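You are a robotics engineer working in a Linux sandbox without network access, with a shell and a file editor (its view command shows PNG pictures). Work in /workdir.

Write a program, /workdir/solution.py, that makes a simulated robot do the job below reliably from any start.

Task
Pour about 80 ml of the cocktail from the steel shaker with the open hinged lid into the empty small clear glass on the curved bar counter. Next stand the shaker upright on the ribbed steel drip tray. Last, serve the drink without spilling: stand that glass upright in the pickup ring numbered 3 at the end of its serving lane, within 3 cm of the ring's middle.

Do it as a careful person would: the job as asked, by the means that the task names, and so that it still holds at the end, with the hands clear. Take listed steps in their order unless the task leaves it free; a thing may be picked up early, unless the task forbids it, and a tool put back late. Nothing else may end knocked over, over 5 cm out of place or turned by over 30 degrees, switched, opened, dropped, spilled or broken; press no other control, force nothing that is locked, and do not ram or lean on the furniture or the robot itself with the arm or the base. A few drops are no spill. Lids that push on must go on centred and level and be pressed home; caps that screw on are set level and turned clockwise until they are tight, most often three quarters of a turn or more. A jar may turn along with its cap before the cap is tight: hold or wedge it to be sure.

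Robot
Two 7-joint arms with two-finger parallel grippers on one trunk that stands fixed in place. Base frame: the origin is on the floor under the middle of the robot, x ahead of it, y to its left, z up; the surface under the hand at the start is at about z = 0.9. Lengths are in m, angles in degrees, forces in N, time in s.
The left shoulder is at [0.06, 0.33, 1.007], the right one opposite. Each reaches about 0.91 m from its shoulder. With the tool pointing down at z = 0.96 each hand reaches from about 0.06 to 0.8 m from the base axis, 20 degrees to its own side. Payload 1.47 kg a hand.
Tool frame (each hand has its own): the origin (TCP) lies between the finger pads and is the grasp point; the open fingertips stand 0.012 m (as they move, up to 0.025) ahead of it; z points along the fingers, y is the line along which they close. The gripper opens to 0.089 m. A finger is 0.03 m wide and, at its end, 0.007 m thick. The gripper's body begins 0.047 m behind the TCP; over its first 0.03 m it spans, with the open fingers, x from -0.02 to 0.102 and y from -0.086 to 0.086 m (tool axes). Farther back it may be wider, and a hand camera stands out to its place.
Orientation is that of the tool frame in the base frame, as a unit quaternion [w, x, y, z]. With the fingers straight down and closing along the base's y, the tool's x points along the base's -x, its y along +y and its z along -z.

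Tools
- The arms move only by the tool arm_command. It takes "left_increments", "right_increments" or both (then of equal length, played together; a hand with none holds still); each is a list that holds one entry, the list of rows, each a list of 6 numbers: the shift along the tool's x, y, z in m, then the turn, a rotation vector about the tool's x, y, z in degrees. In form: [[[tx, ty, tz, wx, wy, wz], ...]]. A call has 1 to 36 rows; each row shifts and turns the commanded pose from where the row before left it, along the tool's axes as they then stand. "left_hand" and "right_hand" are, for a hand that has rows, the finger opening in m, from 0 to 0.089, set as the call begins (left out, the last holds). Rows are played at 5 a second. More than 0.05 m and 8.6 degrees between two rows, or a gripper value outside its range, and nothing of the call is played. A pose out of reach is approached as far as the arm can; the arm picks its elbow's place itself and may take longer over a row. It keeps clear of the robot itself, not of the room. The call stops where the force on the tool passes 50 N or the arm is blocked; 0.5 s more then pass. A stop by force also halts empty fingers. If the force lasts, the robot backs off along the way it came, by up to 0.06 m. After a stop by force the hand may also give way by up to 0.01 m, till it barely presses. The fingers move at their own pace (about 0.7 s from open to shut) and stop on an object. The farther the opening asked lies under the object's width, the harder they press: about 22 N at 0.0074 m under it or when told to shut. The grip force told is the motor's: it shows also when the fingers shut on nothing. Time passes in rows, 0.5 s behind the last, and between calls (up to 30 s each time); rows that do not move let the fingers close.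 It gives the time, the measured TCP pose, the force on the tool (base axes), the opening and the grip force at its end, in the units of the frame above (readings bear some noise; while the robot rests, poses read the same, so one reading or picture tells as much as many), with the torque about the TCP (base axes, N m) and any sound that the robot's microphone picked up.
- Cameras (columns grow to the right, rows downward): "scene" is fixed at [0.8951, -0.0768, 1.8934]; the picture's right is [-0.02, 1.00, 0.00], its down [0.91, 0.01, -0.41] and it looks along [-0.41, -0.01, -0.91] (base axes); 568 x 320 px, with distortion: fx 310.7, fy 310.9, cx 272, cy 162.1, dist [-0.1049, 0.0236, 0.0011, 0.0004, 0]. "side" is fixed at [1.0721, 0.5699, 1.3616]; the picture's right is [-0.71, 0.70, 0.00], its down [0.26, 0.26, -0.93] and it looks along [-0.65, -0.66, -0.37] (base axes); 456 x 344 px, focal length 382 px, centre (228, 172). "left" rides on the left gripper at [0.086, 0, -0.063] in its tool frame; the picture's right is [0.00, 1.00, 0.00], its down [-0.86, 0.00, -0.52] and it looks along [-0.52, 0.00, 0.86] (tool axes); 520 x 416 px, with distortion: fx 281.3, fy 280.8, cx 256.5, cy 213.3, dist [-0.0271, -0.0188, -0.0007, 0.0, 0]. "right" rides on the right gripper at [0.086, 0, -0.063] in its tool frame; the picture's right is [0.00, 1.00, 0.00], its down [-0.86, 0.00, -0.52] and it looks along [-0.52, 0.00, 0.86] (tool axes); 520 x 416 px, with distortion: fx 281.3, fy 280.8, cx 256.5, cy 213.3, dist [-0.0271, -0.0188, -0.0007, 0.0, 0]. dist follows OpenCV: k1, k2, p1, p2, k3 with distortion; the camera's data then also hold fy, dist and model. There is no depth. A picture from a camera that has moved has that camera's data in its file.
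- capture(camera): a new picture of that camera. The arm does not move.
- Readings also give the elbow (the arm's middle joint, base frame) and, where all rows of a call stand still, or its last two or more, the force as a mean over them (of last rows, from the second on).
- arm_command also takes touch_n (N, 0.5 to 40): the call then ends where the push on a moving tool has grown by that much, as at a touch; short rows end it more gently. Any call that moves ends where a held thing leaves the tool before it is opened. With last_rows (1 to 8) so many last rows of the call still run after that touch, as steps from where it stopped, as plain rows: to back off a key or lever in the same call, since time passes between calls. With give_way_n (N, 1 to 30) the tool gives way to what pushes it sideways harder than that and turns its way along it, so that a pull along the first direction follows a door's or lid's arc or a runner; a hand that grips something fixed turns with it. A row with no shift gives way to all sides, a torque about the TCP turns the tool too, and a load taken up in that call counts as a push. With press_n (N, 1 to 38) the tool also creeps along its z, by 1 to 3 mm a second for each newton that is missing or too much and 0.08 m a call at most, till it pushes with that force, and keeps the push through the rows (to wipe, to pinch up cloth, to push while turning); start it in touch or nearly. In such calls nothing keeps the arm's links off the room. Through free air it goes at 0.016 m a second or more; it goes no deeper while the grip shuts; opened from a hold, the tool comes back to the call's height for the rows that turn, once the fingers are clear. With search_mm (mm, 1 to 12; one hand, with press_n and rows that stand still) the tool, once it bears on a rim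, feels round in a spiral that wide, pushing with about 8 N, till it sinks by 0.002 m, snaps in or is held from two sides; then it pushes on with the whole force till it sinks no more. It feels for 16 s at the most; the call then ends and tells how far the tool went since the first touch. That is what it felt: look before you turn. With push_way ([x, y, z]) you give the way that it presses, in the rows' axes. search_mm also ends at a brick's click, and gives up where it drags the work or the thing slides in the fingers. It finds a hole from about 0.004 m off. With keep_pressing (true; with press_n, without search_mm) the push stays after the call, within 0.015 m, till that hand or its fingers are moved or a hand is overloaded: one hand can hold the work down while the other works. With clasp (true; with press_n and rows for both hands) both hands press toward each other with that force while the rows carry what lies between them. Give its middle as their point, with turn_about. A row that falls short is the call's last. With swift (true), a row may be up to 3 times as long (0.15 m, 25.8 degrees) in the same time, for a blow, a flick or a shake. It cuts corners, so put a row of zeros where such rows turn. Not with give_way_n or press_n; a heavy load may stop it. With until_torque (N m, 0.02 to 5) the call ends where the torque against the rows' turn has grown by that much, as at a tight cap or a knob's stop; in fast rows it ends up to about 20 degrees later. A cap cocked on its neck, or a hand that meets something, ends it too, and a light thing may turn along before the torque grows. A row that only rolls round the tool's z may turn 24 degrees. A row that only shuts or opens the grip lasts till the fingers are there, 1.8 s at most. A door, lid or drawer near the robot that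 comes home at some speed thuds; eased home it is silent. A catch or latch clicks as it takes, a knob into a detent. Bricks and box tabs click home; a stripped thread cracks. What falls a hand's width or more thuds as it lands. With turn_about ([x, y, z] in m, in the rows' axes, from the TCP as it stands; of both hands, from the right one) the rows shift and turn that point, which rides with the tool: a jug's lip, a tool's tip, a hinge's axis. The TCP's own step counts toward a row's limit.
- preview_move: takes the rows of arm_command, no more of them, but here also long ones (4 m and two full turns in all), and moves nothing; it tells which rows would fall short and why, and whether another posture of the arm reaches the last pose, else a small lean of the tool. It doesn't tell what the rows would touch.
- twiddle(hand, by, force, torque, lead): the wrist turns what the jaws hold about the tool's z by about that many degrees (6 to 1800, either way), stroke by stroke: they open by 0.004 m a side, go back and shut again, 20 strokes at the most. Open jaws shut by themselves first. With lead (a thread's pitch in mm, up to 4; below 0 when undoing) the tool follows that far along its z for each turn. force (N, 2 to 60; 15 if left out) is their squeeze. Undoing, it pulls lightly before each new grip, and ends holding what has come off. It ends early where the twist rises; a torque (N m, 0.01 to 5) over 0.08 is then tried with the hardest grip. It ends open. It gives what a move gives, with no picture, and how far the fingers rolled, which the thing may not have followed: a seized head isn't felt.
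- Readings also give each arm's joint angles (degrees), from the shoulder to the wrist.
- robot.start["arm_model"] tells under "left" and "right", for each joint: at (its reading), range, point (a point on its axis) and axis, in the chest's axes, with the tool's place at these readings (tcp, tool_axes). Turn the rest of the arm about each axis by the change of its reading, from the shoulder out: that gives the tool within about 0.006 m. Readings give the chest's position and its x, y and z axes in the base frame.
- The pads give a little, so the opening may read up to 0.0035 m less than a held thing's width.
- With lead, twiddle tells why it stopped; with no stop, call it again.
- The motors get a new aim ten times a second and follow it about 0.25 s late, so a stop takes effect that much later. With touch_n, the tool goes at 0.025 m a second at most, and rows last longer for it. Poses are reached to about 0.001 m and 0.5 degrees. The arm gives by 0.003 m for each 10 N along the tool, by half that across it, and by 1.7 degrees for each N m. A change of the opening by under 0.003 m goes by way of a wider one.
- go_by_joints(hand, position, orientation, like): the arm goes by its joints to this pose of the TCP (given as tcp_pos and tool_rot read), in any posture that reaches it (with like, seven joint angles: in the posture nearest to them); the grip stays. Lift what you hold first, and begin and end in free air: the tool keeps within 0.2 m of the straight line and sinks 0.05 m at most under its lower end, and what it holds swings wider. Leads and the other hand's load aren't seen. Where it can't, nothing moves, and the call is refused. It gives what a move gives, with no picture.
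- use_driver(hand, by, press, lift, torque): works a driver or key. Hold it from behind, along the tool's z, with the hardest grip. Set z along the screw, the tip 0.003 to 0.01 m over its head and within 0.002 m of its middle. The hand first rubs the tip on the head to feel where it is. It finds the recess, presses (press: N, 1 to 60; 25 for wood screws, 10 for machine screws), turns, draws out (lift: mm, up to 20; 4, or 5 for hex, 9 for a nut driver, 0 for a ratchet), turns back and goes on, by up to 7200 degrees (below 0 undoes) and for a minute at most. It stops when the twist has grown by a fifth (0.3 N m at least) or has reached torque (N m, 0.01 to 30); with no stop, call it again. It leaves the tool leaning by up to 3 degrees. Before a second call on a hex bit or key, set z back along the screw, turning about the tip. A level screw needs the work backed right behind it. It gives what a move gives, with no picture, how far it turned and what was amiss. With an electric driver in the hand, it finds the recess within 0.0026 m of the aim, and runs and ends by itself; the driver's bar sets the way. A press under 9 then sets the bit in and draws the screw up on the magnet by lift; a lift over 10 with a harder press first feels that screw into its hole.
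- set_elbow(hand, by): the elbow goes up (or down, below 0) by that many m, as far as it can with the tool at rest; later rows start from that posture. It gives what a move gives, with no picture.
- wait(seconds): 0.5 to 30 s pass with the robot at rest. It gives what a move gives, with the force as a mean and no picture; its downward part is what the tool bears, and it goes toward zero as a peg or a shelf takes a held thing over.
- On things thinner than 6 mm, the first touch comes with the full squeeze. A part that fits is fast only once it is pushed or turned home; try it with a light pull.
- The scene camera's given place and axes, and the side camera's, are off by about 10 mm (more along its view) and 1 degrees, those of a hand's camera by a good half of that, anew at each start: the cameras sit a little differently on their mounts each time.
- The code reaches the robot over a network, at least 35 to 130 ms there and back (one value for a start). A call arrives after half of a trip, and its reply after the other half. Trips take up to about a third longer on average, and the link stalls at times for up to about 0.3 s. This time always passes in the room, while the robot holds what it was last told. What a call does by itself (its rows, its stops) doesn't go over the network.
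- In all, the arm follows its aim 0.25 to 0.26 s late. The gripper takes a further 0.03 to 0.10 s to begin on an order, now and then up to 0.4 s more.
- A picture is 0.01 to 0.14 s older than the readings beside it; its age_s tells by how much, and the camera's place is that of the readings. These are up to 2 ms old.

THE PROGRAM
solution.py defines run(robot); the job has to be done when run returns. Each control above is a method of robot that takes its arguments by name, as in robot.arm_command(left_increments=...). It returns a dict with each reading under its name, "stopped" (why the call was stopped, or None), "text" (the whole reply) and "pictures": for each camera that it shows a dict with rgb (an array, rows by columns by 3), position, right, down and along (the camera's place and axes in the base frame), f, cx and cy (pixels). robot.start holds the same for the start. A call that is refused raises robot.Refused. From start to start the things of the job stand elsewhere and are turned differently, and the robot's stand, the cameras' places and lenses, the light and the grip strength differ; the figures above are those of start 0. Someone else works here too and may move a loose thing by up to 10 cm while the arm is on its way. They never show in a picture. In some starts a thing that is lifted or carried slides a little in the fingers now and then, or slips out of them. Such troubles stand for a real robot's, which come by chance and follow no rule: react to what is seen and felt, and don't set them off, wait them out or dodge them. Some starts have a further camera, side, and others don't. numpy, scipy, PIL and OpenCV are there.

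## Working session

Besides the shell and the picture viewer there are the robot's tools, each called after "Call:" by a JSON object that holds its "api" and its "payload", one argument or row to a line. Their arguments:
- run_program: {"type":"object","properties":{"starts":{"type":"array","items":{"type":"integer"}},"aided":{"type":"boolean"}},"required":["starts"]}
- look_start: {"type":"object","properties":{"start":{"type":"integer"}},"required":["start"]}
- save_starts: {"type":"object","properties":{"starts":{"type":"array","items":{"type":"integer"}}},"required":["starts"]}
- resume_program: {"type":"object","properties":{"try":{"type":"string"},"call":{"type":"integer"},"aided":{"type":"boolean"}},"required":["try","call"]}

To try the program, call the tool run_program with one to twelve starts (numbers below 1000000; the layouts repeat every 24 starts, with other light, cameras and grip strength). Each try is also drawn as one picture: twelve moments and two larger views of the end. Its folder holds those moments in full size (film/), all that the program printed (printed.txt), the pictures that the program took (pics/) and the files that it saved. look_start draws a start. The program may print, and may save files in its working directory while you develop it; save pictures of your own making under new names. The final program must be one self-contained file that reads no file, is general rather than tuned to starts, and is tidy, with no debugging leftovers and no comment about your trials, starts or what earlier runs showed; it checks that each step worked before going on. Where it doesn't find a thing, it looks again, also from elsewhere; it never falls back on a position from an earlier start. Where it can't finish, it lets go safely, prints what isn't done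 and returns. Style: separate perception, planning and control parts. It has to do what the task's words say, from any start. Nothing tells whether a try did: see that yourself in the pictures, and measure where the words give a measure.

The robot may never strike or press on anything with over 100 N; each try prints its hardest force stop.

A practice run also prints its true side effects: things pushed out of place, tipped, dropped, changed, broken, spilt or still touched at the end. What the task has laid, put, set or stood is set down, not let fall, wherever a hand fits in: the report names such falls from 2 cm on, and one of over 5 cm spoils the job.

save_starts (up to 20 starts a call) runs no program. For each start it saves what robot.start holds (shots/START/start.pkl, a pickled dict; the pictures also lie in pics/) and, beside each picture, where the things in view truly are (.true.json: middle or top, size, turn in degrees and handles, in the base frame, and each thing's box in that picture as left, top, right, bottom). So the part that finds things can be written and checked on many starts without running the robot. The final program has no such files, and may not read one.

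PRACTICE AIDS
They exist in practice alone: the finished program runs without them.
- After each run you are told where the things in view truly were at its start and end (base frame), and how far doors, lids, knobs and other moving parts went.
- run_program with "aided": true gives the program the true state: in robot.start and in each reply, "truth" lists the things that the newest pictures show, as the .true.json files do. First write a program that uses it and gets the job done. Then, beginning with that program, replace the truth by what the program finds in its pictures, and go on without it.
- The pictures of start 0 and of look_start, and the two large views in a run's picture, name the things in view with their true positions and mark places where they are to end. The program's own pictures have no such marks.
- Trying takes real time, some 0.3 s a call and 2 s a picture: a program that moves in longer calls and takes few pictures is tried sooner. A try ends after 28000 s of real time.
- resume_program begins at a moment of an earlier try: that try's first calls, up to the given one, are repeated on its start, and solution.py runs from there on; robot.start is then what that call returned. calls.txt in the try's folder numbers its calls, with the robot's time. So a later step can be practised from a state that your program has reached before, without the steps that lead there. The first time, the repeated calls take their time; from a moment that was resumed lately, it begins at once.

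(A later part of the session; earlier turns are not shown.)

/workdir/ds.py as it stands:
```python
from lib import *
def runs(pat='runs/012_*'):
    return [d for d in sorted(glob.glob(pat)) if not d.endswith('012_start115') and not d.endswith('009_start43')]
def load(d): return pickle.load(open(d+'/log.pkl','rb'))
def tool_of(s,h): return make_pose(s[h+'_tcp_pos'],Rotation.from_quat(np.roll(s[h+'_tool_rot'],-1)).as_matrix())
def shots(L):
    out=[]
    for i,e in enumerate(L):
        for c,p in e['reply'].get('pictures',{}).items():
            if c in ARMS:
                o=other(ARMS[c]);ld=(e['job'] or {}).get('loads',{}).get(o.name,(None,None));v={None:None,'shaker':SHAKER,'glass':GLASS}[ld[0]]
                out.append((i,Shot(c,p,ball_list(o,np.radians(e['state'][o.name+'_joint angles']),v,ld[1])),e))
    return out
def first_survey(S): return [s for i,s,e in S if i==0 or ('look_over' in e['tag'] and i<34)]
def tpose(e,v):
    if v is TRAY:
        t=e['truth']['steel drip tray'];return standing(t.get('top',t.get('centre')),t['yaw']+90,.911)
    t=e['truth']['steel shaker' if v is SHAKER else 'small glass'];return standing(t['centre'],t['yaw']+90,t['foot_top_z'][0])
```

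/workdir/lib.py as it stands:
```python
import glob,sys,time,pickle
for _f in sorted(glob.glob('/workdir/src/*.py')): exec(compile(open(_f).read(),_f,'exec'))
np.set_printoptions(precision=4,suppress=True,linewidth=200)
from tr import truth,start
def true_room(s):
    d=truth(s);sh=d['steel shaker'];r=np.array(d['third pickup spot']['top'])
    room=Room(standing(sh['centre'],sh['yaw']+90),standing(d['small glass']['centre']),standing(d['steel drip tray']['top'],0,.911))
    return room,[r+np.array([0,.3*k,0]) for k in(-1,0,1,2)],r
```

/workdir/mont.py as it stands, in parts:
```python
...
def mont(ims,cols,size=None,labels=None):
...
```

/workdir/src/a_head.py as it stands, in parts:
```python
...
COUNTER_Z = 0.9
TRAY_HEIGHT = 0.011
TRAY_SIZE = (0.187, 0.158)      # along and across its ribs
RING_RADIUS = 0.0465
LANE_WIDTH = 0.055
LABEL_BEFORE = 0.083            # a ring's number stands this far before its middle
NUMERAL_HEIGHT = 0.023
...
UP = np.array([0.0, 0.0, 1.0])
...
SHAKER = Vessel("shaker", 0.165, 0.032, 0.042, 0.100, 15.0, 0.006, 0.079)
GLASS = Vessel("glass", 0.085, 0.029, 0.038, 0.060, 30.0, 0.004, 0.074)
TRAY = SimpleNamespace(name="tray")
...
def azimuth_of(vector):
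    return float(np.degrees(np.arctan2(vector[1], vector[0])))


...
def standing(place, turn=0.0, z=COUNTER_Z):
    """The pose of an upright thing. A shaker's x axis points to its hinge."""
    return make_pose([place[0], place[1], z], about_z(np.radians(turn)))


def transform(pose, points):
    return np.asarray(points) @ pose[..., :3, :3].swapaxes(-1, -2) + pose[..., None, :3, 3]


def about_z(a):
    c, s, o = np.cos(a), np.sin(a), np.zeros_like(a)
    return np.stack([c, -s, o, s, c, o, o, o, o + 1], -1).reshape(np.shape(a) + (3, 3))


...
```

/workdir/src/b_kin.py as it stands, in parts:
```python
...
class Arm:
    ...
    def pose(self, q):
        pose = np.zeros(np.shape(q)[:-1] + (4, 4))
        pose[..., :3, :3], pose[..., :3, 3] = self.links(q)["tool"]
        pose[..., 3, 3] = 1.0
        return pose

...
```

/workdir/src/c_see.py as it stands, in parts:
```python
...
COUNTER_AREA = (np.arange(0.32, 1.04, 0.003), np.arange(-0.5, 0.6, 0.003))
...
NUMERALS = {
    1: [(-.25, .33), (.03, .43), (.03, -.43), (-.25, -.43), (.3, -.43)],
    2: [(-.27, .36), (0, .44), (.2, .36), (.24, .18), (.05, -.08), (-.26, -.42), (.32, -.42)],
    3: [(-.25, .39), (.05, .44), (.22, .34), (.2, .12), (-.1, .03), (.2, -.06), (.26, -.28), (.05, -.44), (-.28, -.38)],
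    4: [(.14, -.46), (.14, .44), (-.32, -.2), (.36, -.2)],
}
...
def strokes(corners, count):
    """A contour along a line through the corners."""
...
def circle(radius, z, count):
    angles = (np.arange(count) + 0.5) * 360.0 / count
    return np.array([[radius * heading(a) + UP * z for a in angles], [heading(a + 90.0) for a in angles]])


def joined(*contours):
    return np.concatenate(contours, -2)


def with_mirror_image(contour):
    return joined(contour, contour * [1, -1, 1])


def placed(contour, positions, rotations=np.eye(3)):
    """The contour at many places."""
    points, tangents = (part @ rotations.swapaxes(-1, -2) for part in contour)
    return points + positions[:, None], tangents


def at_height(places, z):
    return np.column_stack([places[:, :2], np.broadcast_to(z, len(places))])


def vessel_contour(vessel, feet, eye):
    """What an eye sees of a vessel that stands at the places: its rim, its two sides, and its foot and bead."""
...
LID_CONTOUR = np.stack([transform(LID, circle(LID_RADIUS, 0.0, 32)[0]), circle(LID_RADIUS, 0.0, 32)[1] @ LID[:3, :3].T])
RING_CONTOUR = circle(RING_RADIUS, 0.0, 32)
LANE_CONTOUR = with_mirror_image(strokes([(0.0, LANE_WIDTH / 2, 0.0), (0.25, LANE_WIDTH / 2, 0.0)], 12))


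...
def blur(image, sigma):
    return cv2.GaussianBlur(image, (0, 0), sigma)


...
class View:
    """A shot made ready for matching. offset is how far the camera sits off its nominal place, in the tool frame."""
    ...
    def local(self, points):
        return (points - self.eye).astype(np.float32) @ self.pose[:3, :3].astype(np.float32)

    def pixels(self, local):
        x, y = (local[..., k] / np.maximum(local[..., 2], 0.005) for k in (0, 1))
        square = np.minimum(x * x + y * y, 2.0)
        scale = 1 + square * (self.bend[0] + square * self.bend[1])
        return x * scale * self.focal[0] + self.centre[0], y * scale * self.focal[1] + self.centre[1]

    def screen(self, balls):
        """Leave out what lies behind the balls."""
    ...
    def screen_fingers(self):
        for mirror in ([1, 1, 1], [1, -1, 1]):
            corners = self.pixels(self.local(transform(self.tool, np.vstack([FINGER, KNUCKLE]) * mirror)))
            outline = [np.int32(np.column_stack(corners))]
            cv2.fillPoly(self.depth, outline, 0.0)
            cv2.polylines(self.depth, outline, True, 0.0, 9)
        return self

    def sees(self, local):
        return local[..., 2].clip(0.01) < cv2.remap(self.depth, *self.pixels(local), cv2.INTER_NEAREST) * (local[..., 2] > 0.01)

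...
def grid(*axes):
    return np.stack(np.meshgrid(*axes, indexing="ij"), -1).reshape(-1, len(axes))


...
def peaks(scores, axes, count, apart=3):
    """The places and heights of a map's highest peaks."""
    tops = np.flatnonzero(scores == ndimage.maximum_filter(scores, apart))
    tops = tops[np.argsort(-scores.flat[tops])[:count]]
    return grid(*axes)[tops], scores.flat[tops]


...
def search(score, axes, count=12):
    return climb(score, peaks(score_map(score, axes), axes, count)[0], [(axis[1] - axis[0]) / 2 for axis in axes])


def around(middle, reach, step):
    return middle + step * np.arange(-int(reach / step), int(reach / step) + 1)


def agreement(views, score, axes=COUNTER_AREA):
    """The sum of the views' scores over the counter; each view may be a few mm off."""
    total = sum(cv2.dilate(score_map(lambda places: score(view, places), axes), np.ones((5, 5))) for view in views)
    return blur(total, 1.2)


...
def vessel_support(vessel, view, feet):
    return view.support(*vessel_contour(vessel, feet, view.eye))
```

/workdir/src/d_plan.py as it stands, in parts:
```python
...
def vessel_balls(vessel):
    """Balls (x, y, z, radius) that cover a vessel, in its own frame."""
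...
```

View /workdir/v/a.png

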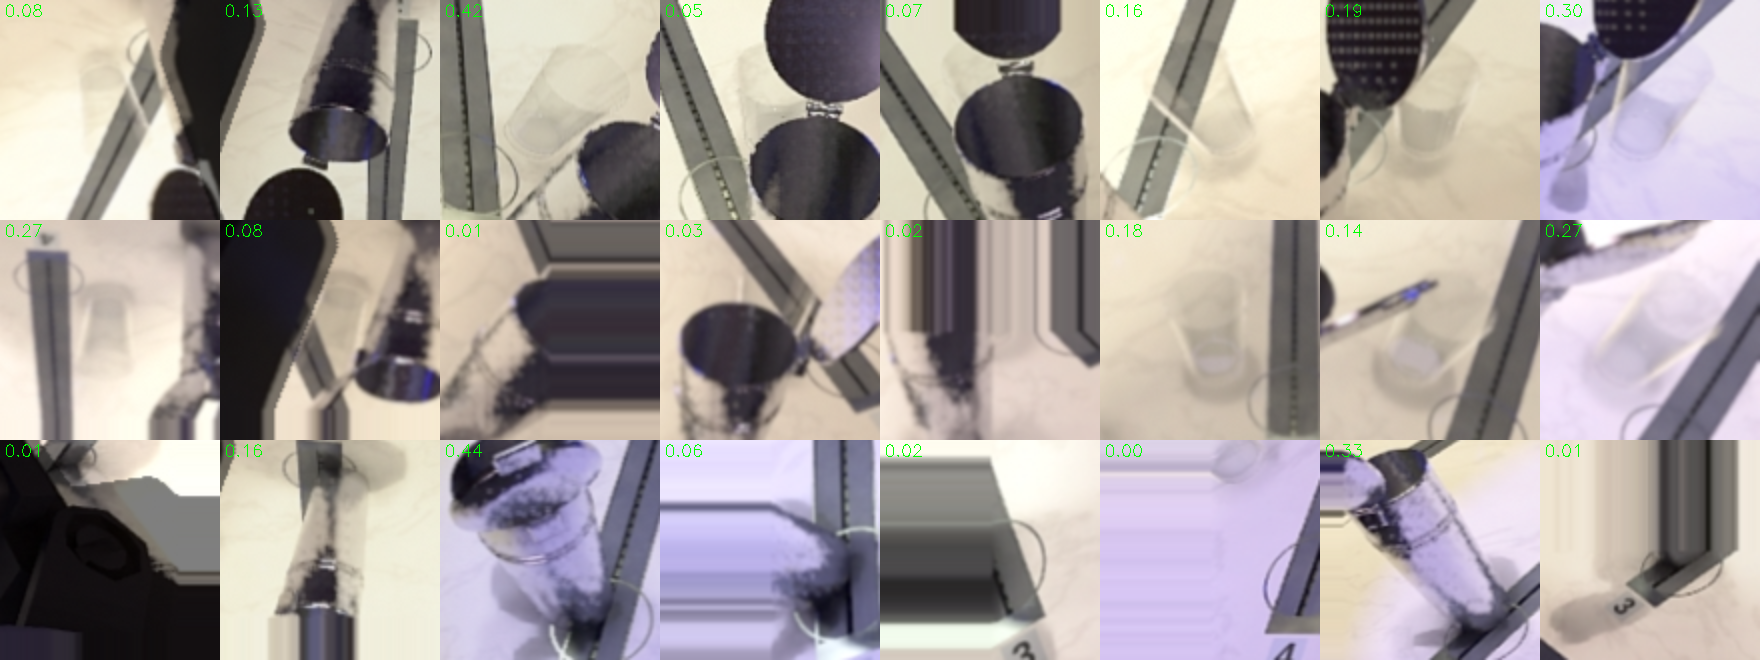

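```bash
cd /workdir && cat > g3.py <<'E'
from ds import *
OFF=pickle.load(open('off.pkl','rb'))
def field(rgb,pre=.7,ten=.7,loc=2.5,mix=.5,gm=1.,low=0,gs=8,along=0,gray=0,eps=.05):
    im=rgb.astype(np.float32)
    if gray: im=im.mean(2,keepdims=True)*1.73
    if along:
        y,x=np.mgrid[-8:9,-8:9];T=0
        for a in np.arange(8)*np.pi/8:
            n=x*np.cos(a)+y*np.sin(a);t=-x*np.sin(a)+y*np.cos(a);k=n*np.exp(-n*n/(2*pre*pre)-t*t/(2*along*along));k/=(k*n).sum()
            r=(cv2.filter2D(im,-1,k.astype(np.float32))**2).reshape(*rgb.shape[:2],-1).sum(2)
            T=T+r[...,None]*np.float32([np.cos(2*a),np.sin(2*a),.7])/3
    else:
        s=blur(im,pre).reshape(*rgb.shape[:2],-1);gx,gy=(cv2.Scharr(s,cv2.CV_32F,*o,scale=1/32).reshape(s.shape) for o in((1,0),(0,1)))
        T=np.dstack([(gx*gx-gy*gy).sum(2),2*(gx*gy).sum(2),(gx*gx+gy*gy).sum(2)])
    T=blur(T,ten);en=T[...,2]
    g=np.exp(blur(cv2.erode(blur(np.log(en+eps),3),np.ones((low,low))),5)) if low else np.exp(blur(np.log(en+eps),gs))
    return T[...,:2]/((1-mix)*en+mix*blur(en,loc)+gm*g)[...,None]
VAR=eval(sys.argv[1]);R=[];rng=np.random.default_rng(0)
for d in runs()+runs('runs/009*'):
    L=load(d);S=shots(L)
    for i,s,e in S:
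        if 'small glass' not in e['truth'] or 'grip' in e['tag'] or rng.random()>.5: continue
        T=tpose(e,GLASS)[:3,3];sh=tpose(e,SHAKER)
        if T[2]>.905 or sh[2,3]>.905 and sh[2,3]<.915: continue
        w=View(s,OFF[d][s.hand]).screen_fingers();B=vessel_balls(SHAKER);w.screen(np.c_[transform(sh,B[:,:3]),B[:,3]])
        dist=np.linalg.norm(w.eye-T)
        if w.sees(w.local(vessel_contour(GLASS,T[None],w.eye)[0])).mean()<.8 or dist<.25 or dist>.7: continue
        st=dist*1.6/281;G=grid(around(T[0],.1,st),around(T[1],.1,st));G=G[:32000];near=np.linalg.norm(G-T[:2],axis=1)
        P,Tg=vessel_contour(GLASS,at_height(G,.9),w.eye);lo=w.local(P);Tg=Tg@w.pose[:3,:3].astype(np.float32);uv=w.pixels(lo);see=w.sees(lo)
        du,dv=(Tg[...,k]*lo[...,2]-lo[...,k]*Tg[...,2] for k in(0,1));n=du*du+dv*dv+1e-12;c,sn=(dv*dv-du*du)/n*see,-2*du*dv/n*see;row=[]
        for v in VAR:
            v=dict(v);cl=v.pop('cl',0);ed=cv2.remap(field(w.rgb,**v),*uv,cv2.INTER_LINEAR);a=ed[...,0]*c+ed[...,1]*sn
            if cl: a=np.maximum(a,-cl+1e-3)
            a=a.mean(1);row.append((a[near<.009].max(),a[near>.02].max(),a[near>.02].mean()))
        R.append(row)
R=np.array(R);print(len(R))
for k,v in enumerate(VAR):
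    r=(R[:,k,0]-R[:,k,2])/(R[:,k,1]-R[:,k,2]);print(v,'ratio q',np.quantile(r,[0,.03,.1,.25,.5]).round(2),'true q',np.quantile(R[:,k,0],[0,.1,.5]).round(2),'false q',np.quantile(R[:,k,1],[.5,.9,1]).round(2))
E
time OMP_NUM_THREADS=1 python g3.py "[{},dict(low=13),dict(gm=.3),dict(gm=2.5),dict(pre=1.),dict(pre=.5),dict(mix=0),dict(mix=.8),dict(loc=1.5),dict(gray=1),dict(eps=.01),dict(along=2,pre=.9),dict(along=3,pre=.9),dict(along=2,pre=.9,gm=.3,eps=.01),dict(cl=.01),dict(ten=1.1),dict(ten=.4)]"
```

```text
91
{} ratio q [0.48 0.61 0.94 1.22 1.56] true q [0.21 0.37 0.57] false q [0.35 0.49 0.67]
{'low': 13} ratio q [0.52 0.69 0.95 1.26 1.63] true q [0.26 0.42 0.65] false q [0.38 0.55 0.73]
{'gm': 0.3} ratio q [0.52 0.68 0.92 1.27 1.63] true q [0.25 0.42 0.64] false q [0.39 0.54 0.72]
{'gm': 2.5} ratio q [0.44 0.53 0.83 1.15 1.55] true q [0.16 0.29 0.48] false q [0.31 0.44 0.6 ]
{'pre': 1.0} ratio q [0.49 0.56 0.92 1.26 1.55] true q [0.18 0.35 0.58] false q [0.35 0.49 0.66]
{'pre': 0.5} ratio q [0.49 0.66 0.96 1.24 1.6 ] true q [0.23 0.38 0.57] false q [0.34 0.48 0.67]
{'mix': 0} ratio q [0.52 0.71 0.98 1.24 1.59] true q [0.21 0.34 0.52] false q [0.32 0.49 0.59]
{'mix': 0.8} ratio q [0.47 0.56 0.89 1.23 1.58] true q [0.21 0.4  0.65] false q [0.39 0.56 0.77]
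{'loc': 1.5} ratio q [0.49 0.67 0.99 1.24 1.6 ] true q [0.22 0.36 0.55] false q [0.33 0.48 0.62]
{'gray': 1} ratio q [0.48 0.61 0.93 1.22 1.56] true q [0.21 0.37 0.57] false q [0.35 0.49 0.67]
{'eps': 0.01} ratio q [0.48 0.61 0.94 1.22 1.56] true q [0.21 0.37 0.57] false q [0.35 0.49 0.67]
{'along': 2, 'pre': 0.9} ratio q [0.47 0.56 0.95 1.19 1.59] true q [0.18 0.31 0.49] false q [0.29 0.46 0.62]
{'along': 3, 'pre': 0.9} ratio q [0.47 0.51 0.91 1.16 1.59] true q [0.18 0.33 0.53] false q [0.32 0.52 0.68]
{'along': 2, 'pre': 0.9, 'gm': 0.3, 'eps': 0.01} ratio q [0.49 0.62 0.95 1.26 1.66] true q [0.22 0.35 0.55] false q [0.33 0.5  0.67]
{'cl': 0.01} ratio q [0.52 0.61 0.89 1.22 1.65] true q [0.28 0.41 0.59] false q [0.4  0.54 0.69]
{'ten': 1.1} ratio q [0.49 0.57 0.92 1.25 1.53] true q [0.18 0.35 0.55] false q [0.34 0.5  0.65]
{'ten': 0.4} ratio q [0.49 0.65 0.92 1.25 1.59] true q [0.22 0.36 0.57] false q [0.35 0.5  0.64]
real	2m43.291s
user	2m45.426s
sys	0m1.384s
```

```bash
cd /workdir && cat > g4.py <<'E'
from ds import *;from cam import gam;from mont import *
OFF=pickle.load(open('off.pkl','rb'));ims=[];lab=[];R=[]
def draw(im,w,v,p,col,k):
    for a,b in zip(*[x[0] for x in w.pixels(w.local(vessel_contour(v,p[None],w.eye)[0]))]): cv2.circle(im,(int((a+.5)*k),int((b+.5)*k)),1,col,-1)
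for d in runs()+runs('runs/009*'):
    L=load(d);S=shots(L)
    for i,s,e in S:
        if 'small glass' not in e['truth'] or 'grip' in e['tag']: continue
        T=tpose(e,GLASS)[:3,3];sh=tpose(e,SHAKER)
        if T[2]>.905 or sh[2,3]>.905 and sh[2,3]<.915: continue
        w=View(s,OFF[d][s.hand]).screen_fingers();B=vessel_balls(SHAKER);w.screen(np.c_[transform(sh,B[:,:3]),B[:,3]])
        dist=np.linalg.norm(w.eye-T)
        if w.sees(w.local(vessel_contour(GLASS,T[None],w.eye)[0])).mean()<.8 or dist<.25 or dist>.7: continue
        st=dist*2/281;P,sc=search(lambda p:vessel_support(GLASS,w,at_height(p,.9)),[around(T[0],.1,st),around(T[1],.1,st)]);n=np.linalg.norm(P-T[:2],axis=1)
        t=vessel_support(GLASS,w,at_height(grid(around(T[0],.007,.001),around(T[1],.007,.001)),.9)).max();f=sc[n>.02][0];R.append((t,f))
        if t<f+.02:
            im=cv2.resize(gam(w.rgb,.7),None,fx=2,fy=2);draw(im,w,GLASS,at_height(P[n>.02],.9)[0],(0,0,255),2);u,r=w.pixels(w.local(T+UP*.04));cv2.circle(im,(int(2*u),int(2*r)),2,(0,255,0),-1)
            ims.append(cv2.getRectSubPix(im,(300,300),(float(2*u),float(2*r))));lab.append('%s %d %s t%.2f f%.2f'%(d[-3:],i,e['tag'][-8:],t,f))
print(len(R),len(ims))
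cv2.imwrite('v/a.png',mont(ims[:24],6,None,lab))
E
time OMP_NUM_THREADS=1 python g4.py
```

```text
199 23
real	0m41.231s
user	0m41.027s
sys	0m0.712s
```

View /workdir/v/a.png

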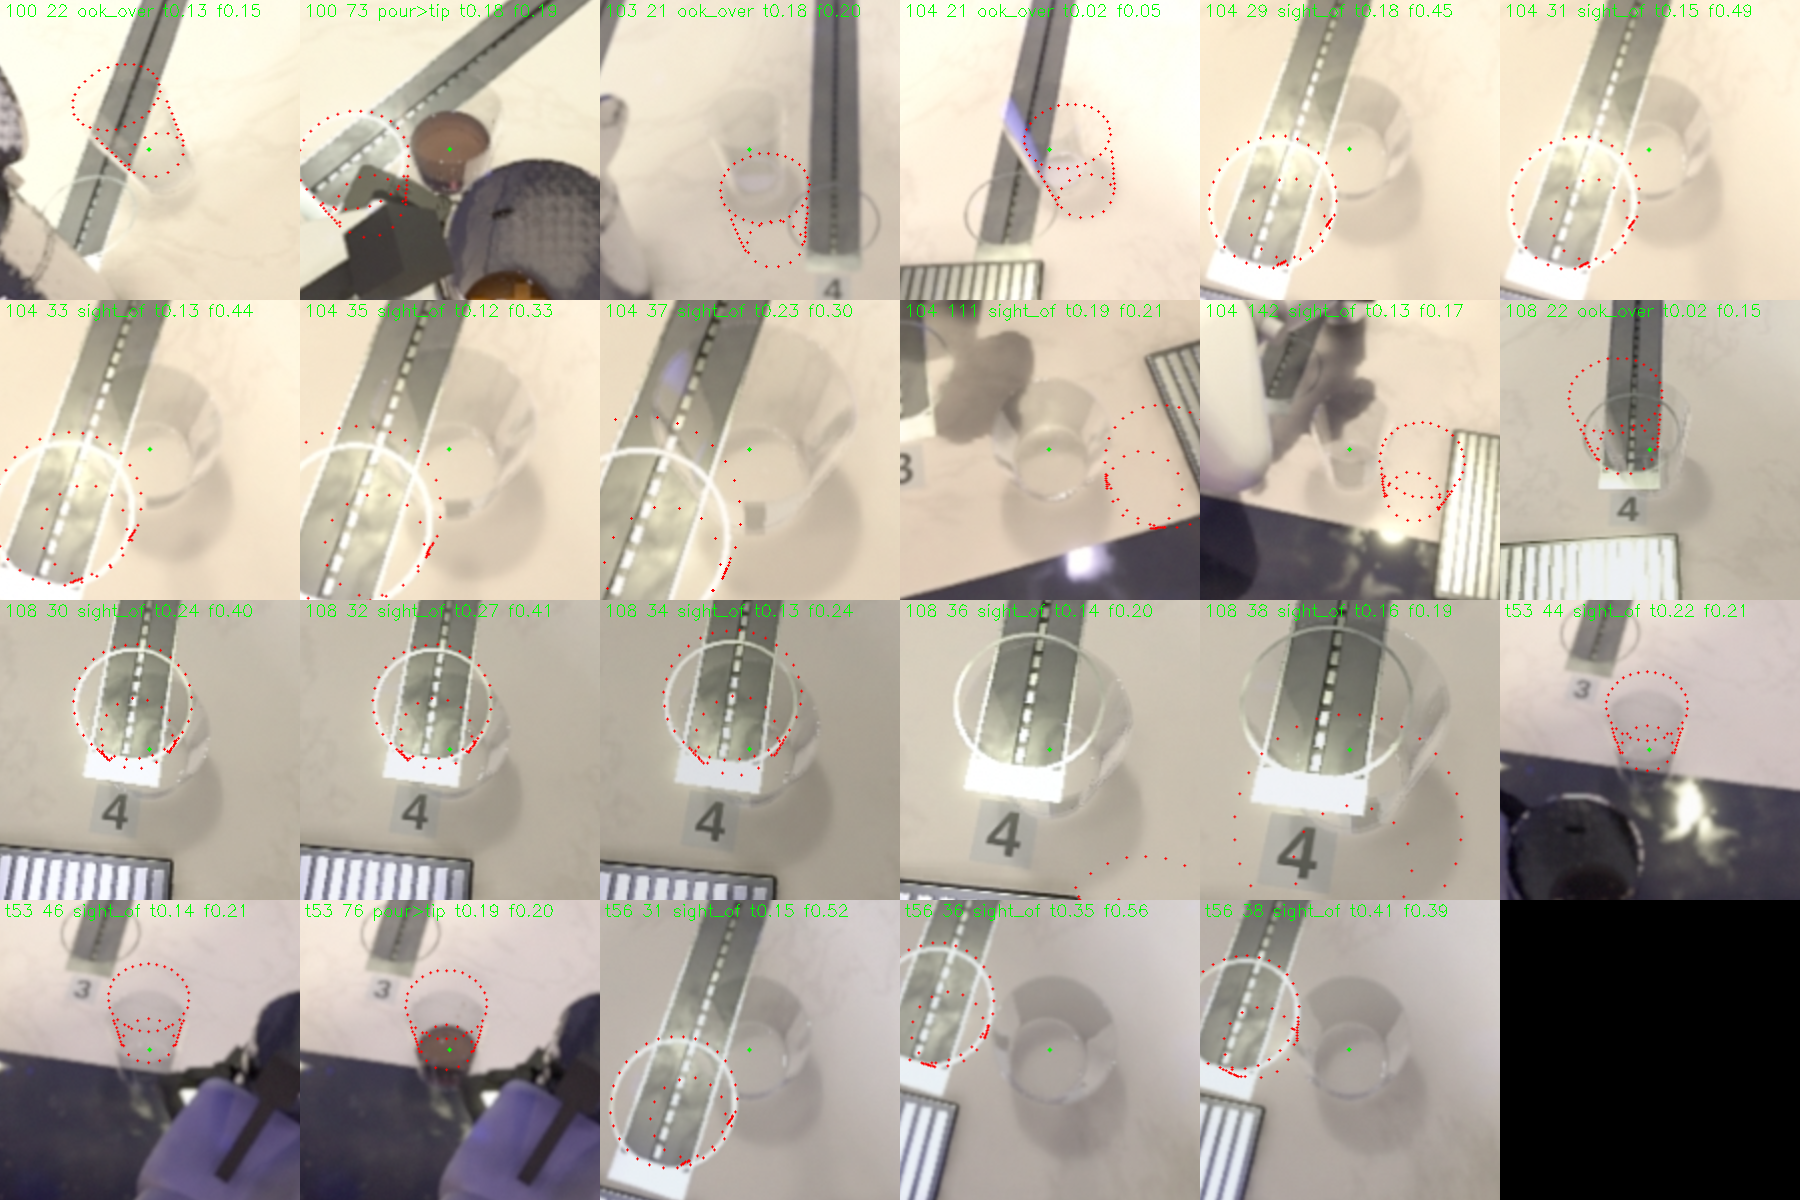

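```bash
cd /workdir && cat >> src/c_see.py <<'E'
def tray_contours():
    """The tray's edge, and pieces along its ribs."""
    x, y = np.array(TRAY_SIZE) / 2
    edge = strokes([(x, y, 0), (-x, y, 0), (-x, -y, 0), (x, -y, 0), (x, y, 0)], 40)
    ribs = joined(*[strokes([(-x, across, 0), (x, across, 0)], 5) for across in np.linspace(-0.92, 0.92, 16) * y])
    return edge, ribs


TRAY_EDGE, TRAY_RIBS = tray_contours()


def turned_support(view, contour, trials, z):
    """The support of a level contour at trials (x, y, turn)."""
    return view.support(*placed(contour, at_height(trials, z), about_z(np.radians(trials[:, 2]))))


def find_tray(views, middle, reach):
    def support(trials, *contours):
        return sum(turned_support(view, contour, trials, COUNTER_Z + TRAY_HEIGHT) for view in views for contour in contours)

    axes = [around(middle[0], reach[0], 0.02), around(middle[1], reach[1], 0.02), np.arange(-90.0, 90.0, 15.0)]
    x, y, turn = search(lambda trials: support(trials, TRAY_RIBS), axes, 3)[0][0]
    found, scores = search(lambda trials: support(trials, TRAY_RIBS, TRAY_RIBS, TRAY_EDGE) / 3,
                           [around(x, 0.025, 0.003), around(y, 0.025, 0.003), around(turn, 8.0, 2.0)], 3)
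    return standing(found[0], found[0][2], COUNTER_Z + TRAY_HEIGHT), scores[0]


def find_lanes(views):
    """The poses of the rings, with x along their lanes, from left to right."""
    scores = agreement(views, lambda view, places: view.support(*placed(RING_CONTOUR, at_height(places, COUNTER_Z))))
    lanes = []
    for place, score in zip(*peaks(scores, COUNTER_AREA, 10, 41)):
        trials = grid(place[:1], around(place[1], 0.005, 0.002), np.arange(-60.0, 60.0, 0.75))
        supports = sum(ndimage.maximum_filter1d(turned_support(view, LANE_CONTOUR, trials, COUNTER_Z), 3) for view in views)
        lanes.append((standing(place, trials[supports.argmax(), 2]), score, supports.max()))
    return lanes


def numeral_image(number):
    image = np.full((240, 240), 255, np.uint8)
    cv2.polylines(image, [np.int32(120 + np.array(NUMERALS[number]) * [184, -184])], False, 0, 30)
    return blur(cv2.resize(image, (30, 30), interpolation=cv2.INTER_AREA).astype(np.float32), 1.2)


def read_label(views, lane):
    """How much the label before a ring looks like each numeral, summed over the views."""
    steps = np.arange(21.5, -22, -1) * NUMERAL_HEIGHT / 23
    patch = transform(lane, at_height(grid(steps - LABEL_BEFORE, steps), 0.0)).reshape(44, 44, 3)
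    votes = np.zeros(len(NUMERALS))
    for view in views:
        local = view.local(patch)
        if view.sees(local).mean() > 0.95:
            label = cv2.remap(view.rgb.mean(2, dtype=np.float32), *view.pixels(local), cv2.INTER_CUBIC)
            likeness = np.array([cv2.matchTemplate(label, numeral_image(n), cv2.TM_CCOEFF_NORMED).max() for n in NUMERALS])
            print('   ',likeness.round(2))
            votes += (likeness - likeness.mean()) * (likeness.max() > 0.5)
    return dict(zip(NUMERALS, votes))


E
cat > g5.py <<'E'
from ds import *;from cam import gam;from mont import *
OFF=pickle.load(open('off.pkl','rb'));LAN={};ims=[]
for d in runs()+runs('runs/009*'):
    L=load(d);S=shots(L);F=first_survey(S);e=S[len(F)-1][2];V=[View(s,OFF[d][s.hand]).screen_fingers() for s in F];B=vessel_balls(SHAKER)
    for w in V: w.screen(np.c_[transform(tpose(e,SHAKER),B[:,:3]),B[:,3]])
    t=time.time();P,s=find_tray(V,(.65,.05),(.35,.5));t1=time.time();r=np.array(e['truth']['third pickup spot']['top'])
    print(d[-8:],'tray',((P-tpose(e,TRAY))[:2,3]*1000).round(),'%.1f s%.2f t%.1f'%(azimuth_of(P[:,0]),s,t1-t))
    ls=find_lanes(V);LAN[d]=[p for p,a,b in ls if b>.4 and a>.1]
    print('   ',' '.join('[%.0f %.0f %.0f %.2f %.2f]'%(*(p[:2,3]-r[:2])*1000,azimuth_of(p[:,0]),a,b) for p,a,b in ls[:6]),'t%.1f'%(time.time()-t1))
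    if d[-2:] in('00','53'):
        for p in sorted(LAN[d],key=lambda p:-p[1,3]): print(np.array(list(read_label(V,p).values())).round(2))
pickle.dump(LAN,open('lan.pkl','wb'))
E
time OMP_NUM_THREADS=1 python g5.py
```

```text
start100 tray [2. 4.] -0.5 s1.67 t3.6
    [29 -326 -4 1.99 4.41] [92 364 -12 1.45 3.77] [14 -5 -6 1.36 4.10] [-160 7 -4 1.12 1.26] [-109 91 -13 0.91 -0.15] [-199 91 54 0.75 -0.10] t2.8
    [0.71 0.78 0.67 0.49]
    [0.6  0.93 0.71 0.66]
    [0.61 0.92 0.72 0.64]
    [0.55 0.45 0.46 0.46]
[-0.12  0.49 -0.02 -0.35]
    [0.16 0.08 0.01 0.02]
    [0.18 0.13 0.06 0.09]
    [0.22 0.1  0.07 0.14]
    [0.3  0.23 0.18 0.24]
[0. 0. 0. 0.]
    [0.36 0.39 0.42 0.36]
    [0.14 0.08 0.09 0.09]
    [0.3  0.29 0.3  0.38]
    [0.33 0.29 0.26 0.26]
    [0.36 0.25 0.23 0.26]
    [0.29 0.27 0.35 0.31]
    [0.24 0.17 0.16 0.15]
[0. 0. 0. 0.]
[0. 0. 0. 0.]
    [0.66 0.6  0.68 0.94]
    [0.48 0.59 0.65 0.9 ]
    [0.36 0.56 0.58 0.71]
    [0.64 0.58 0.66 0.92]
    [0.63 0.57 0.65 0.92]
    [0.64 0.59 0.66 0.93]
[-0.62 -0.54 -0.13  1.29]
start102 tray [ 1. -3.] -0.2 s2.20 t3.1
    [28 -327 -3 3.10 7.79] [10 -6 -6 1.61 2.92] [178 -216 -23 1.46 0.62] [-212 -402 13 1.04 -0.32] [-8 69 -17 0.84 0.27] [-212 -165 -18 0.82 -0.49] t3.2
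start103 tray [2. 1.] -0.1 s1.47 t3.3
    [-96 -98 10 2.87 0.16] [15 1 -6 1.88 6.50] [21 -326 -4 1.31 4.55] [90 367 -13 1.14 3.82] [75 -251 -9 1.08 0.81] [-213 -158 -8 0.75 -0.06] t3.5
start104 tray [-2.  1.] 0.5 s2.67 t3.9
    [27 -325 -3 2.08 7.98] [12 -1 -7 1.82 3.32] [0 -70 -47 1.68 0.87] [-123 -160 -27 0.99 -0.51] [-126 -412 9 0.92 0.00] [-78 -250 -6 0.82 1.11] t3.9
start107 tray [-4.  2.] -0.2 s2.01 t4.0
    [11 -4 -6 2.82 8.49] [26 -325 -3 2.31 6.84] [-64 -421 14 2.16 0.15] [59 -82 -40 1.19 1.55] [-211 -133 58 0.97 -0.33] [86 362 -13 0.90 4.40] t3.9
start108 tray [-0.  3.] 0.6 s2.38 t4.5
    [-49 -73 0 3.26 0.38] [-103 23 -8 2.11 2.41] [14 2 -5 2.02 4.12] [26 -322 -3 1.72 4.96] [-214 -160 52 1.15 -0.54] [-211 -403 12 1.00 -0.18] t3.8
start117 tray [-4.  1.] -0.2 s1.50 t4.2
    [20 -325 -3 2.11 5.12] [8 -7 -7 1.76 5.66] [74 -229 -15 1.60 0.27] [83 362 -14 1.16 3.08] [-217 -235 49 0.91 -0.32] [59 -82 10 0.67 0.24] t3.7
_start96 tray [5. 1.] 0.0 s1.76 t4.3
    [11 0 -6 2.70 8.51] [26 -321 -2 2.59 5.71] [-214 -234 49 0.94 0.03] [83 369 -13 0.91 3.83] [62 -78 -41 0.83 1.44] [-124 -432 13 0.81 -0.36] t4.0
_start97 tray [-0.  2.] 0.0 s2.15 t4.1
    [14 0 -6 2.42 6.24] [26 -324 -2 1.88 4.08] [83 369 -13 1.60 4.46] [62 -78 -40 1.09 0.81] [41 141 -28 1.04 -0.32] [-214 -219 59 0.90 -0.49] t4.0
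_start98 tray [4. 2.] -0.2 s2.21 t4.3
    [14 0 -5 2.88 7.74] [29 -324 -3 2.66 7.51] [-214 -309 -4 0.94 0.65] [-208 -72 51 0.94 -0.73] [59 -81 -40 0.91 1.00] [89 366 -13 0.90 3.29] t4.3
_start99 tray [3. 0.] -0.8 s1.36 t4.8
    [14 -2 -6 2.20 6.58] [32 -323 -3 2.04 5.94] [-196 181 57 1.39 0.00] [98 373 -13 1.20 3.08] [-202 76 58 0.90 -0.26] [62 -80 -40 0.85 1.04] t4.2
_start48 tray [-2.  2.] 0.0 s1.91 t4.0
    [11 0 -6 2.60 8.01] [26 -321 -3 2.37 7.75] [-214 -234 49 1.12 -0.10] [-124 -435 14 1.01 -0.41] [59 -81 -40 0.84 1.58] [-214 -324 -1 0.77 0.40] t3.9
_start53 tray [-2. -2.] 0.1 s1.19 t4.5
    [14 -1 -5 2.09 5.32] [29 -325 -2 1.75 3.45] [-124 -139 -60 0.93 -1.07] [62 -82 -42 0.89 1.13] [-214 -304 -4 0.67 -0.44] [95 365 -12 0.62 2.87] t4.1
    [0.06 0.11 0.11 0.06]
    [0.69 0.95 0.75 0.71]
    [0.69 0.95 0.77 0.69]
    [0.45 0.3  0.29 0.24]
[-0.18  0.35 -0.04 -0.14]
    [0.51 0.7  0.76 0.53]
    [0.76 0.67 0.74 0.6 ]
    [0.77 0.78 0.96 0.7 ]
    [0.76 0.8  0.94 0.7 ]
    [0.77 0.79 0.95 0.69]
    [0.78 0.78 0.95 0.7 ]
    [0.77 0.78 0.94 0.7 ]
    [0.78 0.8  0.95 0.7 ]
[-0.22 -0.02  1.04 -0.81]
    [0.3  0.21 0.22 0.25]
    [0.31 0.24 0.24 0.27]
    [0.29 0.22 0.22 0.25]
    [0.3  0.26 0.26 0.28]
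    [0.29 0.23 0.22 0.24]
    [0.17 0.03 0.1  0.05]
    [0.26 0.08 0.07 0.16]
    [0.28 0.13 0.14 0.2 ]
[0. 0. 0. 0.]
    [0.67 0.59 0.69 0.93]
    [0.62 0.59 0.68 0.93]
    [0.43 0.51 0.64 0.91]
    [0.65 0.57 0.68 0.94]
    [0.64 0.52 0.65 0.94]
    [0.66 0.53 0.67 0.94]
[-0.47 -0.84 -0.14  1.45]
_start56 tray [-1. -3.] -0.4 s3.05 t4.4
    [15 -4 -6 2.12 2.55] [27 -328 -4 2.07 5.96] [-123 -415 20 1.09 0.00] [-123 -160 -28 0.87 -0.59] [-210 -163 -4 0.80 -0.30] [87 59 -26 0.77 0.32] t4.0
real	2m0.208s
user	2m3.336s
sys	0m7.372s
```

```bash
cd /workdir && python - <<'E'
p='/workdir/src/c_see.py';s=open(p).read()
a=s.index('def find_lanes');b=s.index('def numeral_image')
s=s[:a]+'''def lane_sides(start, end):
    return with_mirror_image(strokes([(start, LANE_WIDTH / 2, 0.0), (end, LANE_WIDTH / 2, 0.0)], 12))


def find_lanes(views):
    """The poses of the pickup rings, with x along their lanes, from right to left."""
    sides, axes = lane_sides(-0.1, 0.2), (np.arange(-0.6, 0.75, 0.003), np.arange(-40.0, 40.0, 1.0))
    scores = agreement(views, lambda view, trials: turned_support(view, sides, np.insert(trials, 0, 0.95, 1), COUNTER_Z), axes)
    found = [(*trial,score) for trial, score in zip(*peaks(scores, axes, 6, (101, 161))) if score > 0.8]
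    print('   ',peaks(scores, axes, 6, (101, 161))[1].round(2))
    return [ring_on(views, standing((0.95, y), turn)) for y, turn,_ in sorted(found)]


def ring_on(views, lane):
    """The ring lies where the lane begins."""
    parts = ((circle(RING_RADIUS, 0.0, 32), 1.0), (lane_sides(-0.04, 0.04), 0.5), (lane_sides(-0.15, -0.07), -0.5))

    def support(view, places):
        feet = transform(lane, at_height(places, 0.0))
        return sum(weight * view.support(*placed(contour, feet, lane[:3, :3])) for contour, weight in parts)

    axes = (np.arange(-0.35, 0.15, 0.003), around(0.0, 0.016, 0.003))
    print('      ',peaks(agreement(views, support, axes), axes, 3, 15)[1].round(2))
    return lane @ standing(peaks(agreement(views, support, axes), axes, 1)[0][0], z=0.0)


'''+s[b:]
s=s.replace('''RING_CONTOUR = circle(RING_RADIUS, 0.0, 32)
LANE_CONTOUR = with_mirror_image(strokes([(0.0, LANE_WIDTH / 2, 0.0), (0.25, LANE_WIDTH / 2, 0.0)], 12))
''','')
s=s.replace("            print('   ',likeness.round(2))\n","")
s=s.replace("(likeness.max() > 0.5)","(likeness.max() > 0.8)")
open(p,'w').write(s)
E
cat > g5.py <<'E'
from ds import *;from cam import gam;from mont import *
OFF=pickle.load(open('off.pkl','rb'));LAN={};ims=[]
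for d in runs()+runs('runs/009*'):
    L=load(d);S=shots(L);F=first_survey(S);e=S[len(F)-1][2];V=[View(s,OFF[d][s.hand]).screen_fingers() for s in F];B=vessel_balls(SHAKER)
    for w in V: w.screen(np.c_[transform(tpose(e,SHAKER),B[:,:3]),B[:,3]])
    t1=time.time();r=np.array(e['truth']['third pickup spot']['top'])
    ls=find_lanes(V);LAN[d]=ls
    print(d[-4:],' '.join('[%.0f %.0f %.0f %s]'%(*(p[:2,3]-r[:2])*1000,azimuth_of(p[:,0]),np.array(list(read_label(V,p).values())).round(1)) for p in ls),'t%.1f'%(time.time()-t1))
pickle.dump(LAN,open('lan.pkl','wb'))
E
time OMP_NUM_THREADS=1 python g5.py | tr -s ' ' | tr '\n' ' ' | sed 's/\( t[0-9.]*\)/\1\n/g'
```

```text
 [6.07 4.97 4.88 1.9 ]  [ 5.43 -0.78 -0.82]  [3.42 1.64 0.71]  [ 4.44 0.28 -0.03]  [1.82 0. 0. ] t100
 [27 -326 -3 [-0.5 -0.5 -0.1 1.1]] [13 -3 -6 [0. 0. 0. 0.]] [91 363 -13 [-0.2 0.4 -0. -0.2]] [122 732 -19 [ 0.2 -0. -0. -0.1]] t3.7
  [7.31 3.42 1.25 0.45]  [ 7.5 -1. -1. ]  [3.6 0.58 0.24]  [0.6 0.49 0.1 ] t102
 [29 -328 -3 [-0.4 -0.8 -0.2 1.5]] [9 -4 -6 [-0.1 -0.1 0.8 -0.6]] [66 313 -14 [0. 0. 0. 0.]] t3.0
  [6.61 4.88 3.79 1.67]  [4.68 0.39 0.1 ]  [ 6.77 0.57 -0.14]  [ 3.74 0.14 -0.01]  [ 1.8 0.02 -0.13] t103
 [19 -325 -3 [-0.1 -0.4 -0.1 0.7]] [14 -2 -6 [-0.1 -0.1 0.8 -0.6]] [88 367 -12 [-0.2 0.5 -0. -0.2]] [103 737 -15 [0. 0. 0. 0.]] t3.4
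  [8.05 3.43 2.08 0.5 ]  [4.65 2.31 1.05]  [5.8 0.62 0.35]  [ 1.73 0.16 -0.1 ] t104
 [25 -325 -3 [0. 0. 0. 0.]] [14 -1 -6 [-0.1 -0. 0.9 -0.7]] [86 369 -13 [-0.1 0.2 -0. -0.1]] t3.0
  [8.75 7.23 4.32 1.13]  [ 6.02 0.34 -0.72]  [ 7.03 -0.33 -0.4 ]  [ 3.1 0.04 -0.12]  [0.47 0.41 0. ] t107
 [27 -325 -3 [-0.4 -0.7 -0.2 1.3]] [13 -2 -6 [-0.2 -0. 1.1 -0.9]] [86 364 -12 [-0.3 0.5 -0. -0.3]] [119 665 -19 [0. 0. 0. 0.]] t3.3
  [5.83 4.87 3.81 1.09]  [4.78 1.15 1.12]  [ 4.8 2.84 -0.16]  [ 2.69 -0.01 -0.14]  [0.44 0.34 0.28] t108
 [27 -322 -3 [-0.3 -0.7 -0.2 1.2]] [13 1 -6 [-0.2 -0. 1.1 -0.8]] [89 370 -12 [-0.2 0.6 -0. -0.3]] [298 612 -18 [0. 0. 0. 0.]] t3.3
  [6.93 6.23 3.47 0.72]  [ 6.09 -0.76 -1.59]  [5.21 0.06 0.05]  [ 3.27 0.13 -0.02] t117
 [18 -325 -3 [-0.3 -0.7 -0.2 1.2]] [7 -4 -6 [-0.1 -0. 0.5 -0.4]] [81 361 -13 [-0.2 0.5 -0. -0.3]] t2.9
  [ 8.64 7.68 3.77 -0.16]  [ 6.74 -1.2 -1.24]  [ 7.54 -0.39 -1.35]  [ 3.09 -0.14 -0.17] rt96 [27 -321 -3 [-0.4 -0.7 -0.2 1.3]] [10 -0 -6 [-0.2 0.1 0.9 -0.8]] [83 370 -13 [-0.2 0.4 -0. -0.1]] t2.9
  [8.27 5.33 5.02 2.28]  [5.59 0.42 0.05]  [ 7.16 -0.18 -0.94]  [ 4.81 -0.04 -0.39]  [ 2.05 0.01 -0.1 ] rt97 [27 -324 -3 [-0.2 -0.8 -0.2 1.2]] [13 -1 -6 [-0.2 0. 1.1 -0.9]] [83 370 -13 [-0.3 0.7 -0.1 -0.3]] [100 733 -19 [ 0.3 -0.1 -0. -0.2]] t3.3
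  [8.48 7.39 4.34]  [ 7.33 0.3 -0.08]  [ 8.09 -0.25 -1.26]  [3.3 0.29 0.03] rt98 [30 -324 -3 [-0.4 -0.8 -0.3 1.5]] [13 -1 -6 [-0.3 0. 1.3 -1.1]] [86 365 -12 [-0.1 0.5 -0. -0.4]] t2.9
  [7.63 6.02 3.01 1.43]  [5.75 0.23 0.02]  [ 6.47 -0.22 -1.2 ]  [ 2.74 0.23 -0.23]  [0.93 0. 0. ] rt99 [30 -323 -3 [-0.3 -0.8 -0.2 1.4]] [16 -0 -6 [-0.2 0. 0.8 -0.6]] [97 373 -12 [-0.2 0.4 0. -0.2]] [119 740 -15 [0. 0. 0. 0.]] t3.3
  [8.17 7.7 3.41]  [ 6.81 -1.1 -1.17]  [ 7.1 -0.38 -1.17]  [ 2.67 -0.07 -0.32] rt48 [27 -324 -3 [-0.4 -0.7 -0.2 1.3]] [13 -1 -6 [-0.2 -0. 0.9 -0.8]] [86 368 -12 [-0.2 0.5 -0. -0.3]] t2.8
  [7.8 5.85 3.8 0.82]  [4.95 0.43 0.21]  [ 6.61 -0.49 -1.27]  [ 2.57 -0.06 -0.23]  [0.43 0.39 0. ] rt53 [27 -325 -3 [-0.4 -0.6 -0.1 1.2]] [16 -2 -6 [-0.2 -0.1 0.9 -0.7]] [91 366 -12 [-0.2 0.4 -0. -0.1]] [115 671 -17 [0. 0. 0. 0.]] t3.3
  [7.69 3.17 2.89 0.35]  [4.55 2.17 1.61]  [6. 0.58 0.4 ]  [ 2.41 0.07 -0.03] rt56 [28 -329 -4 [0. 0. 0. 0.]] [14 -4 -6 [-0.2 -0. 0.9 -0.7]] [83 367 -13 [-0.1 0.1 -0. -0. ]] t3.0
 
real	0m54.992s
user	0m53.903s
sys	0m0.849s
```

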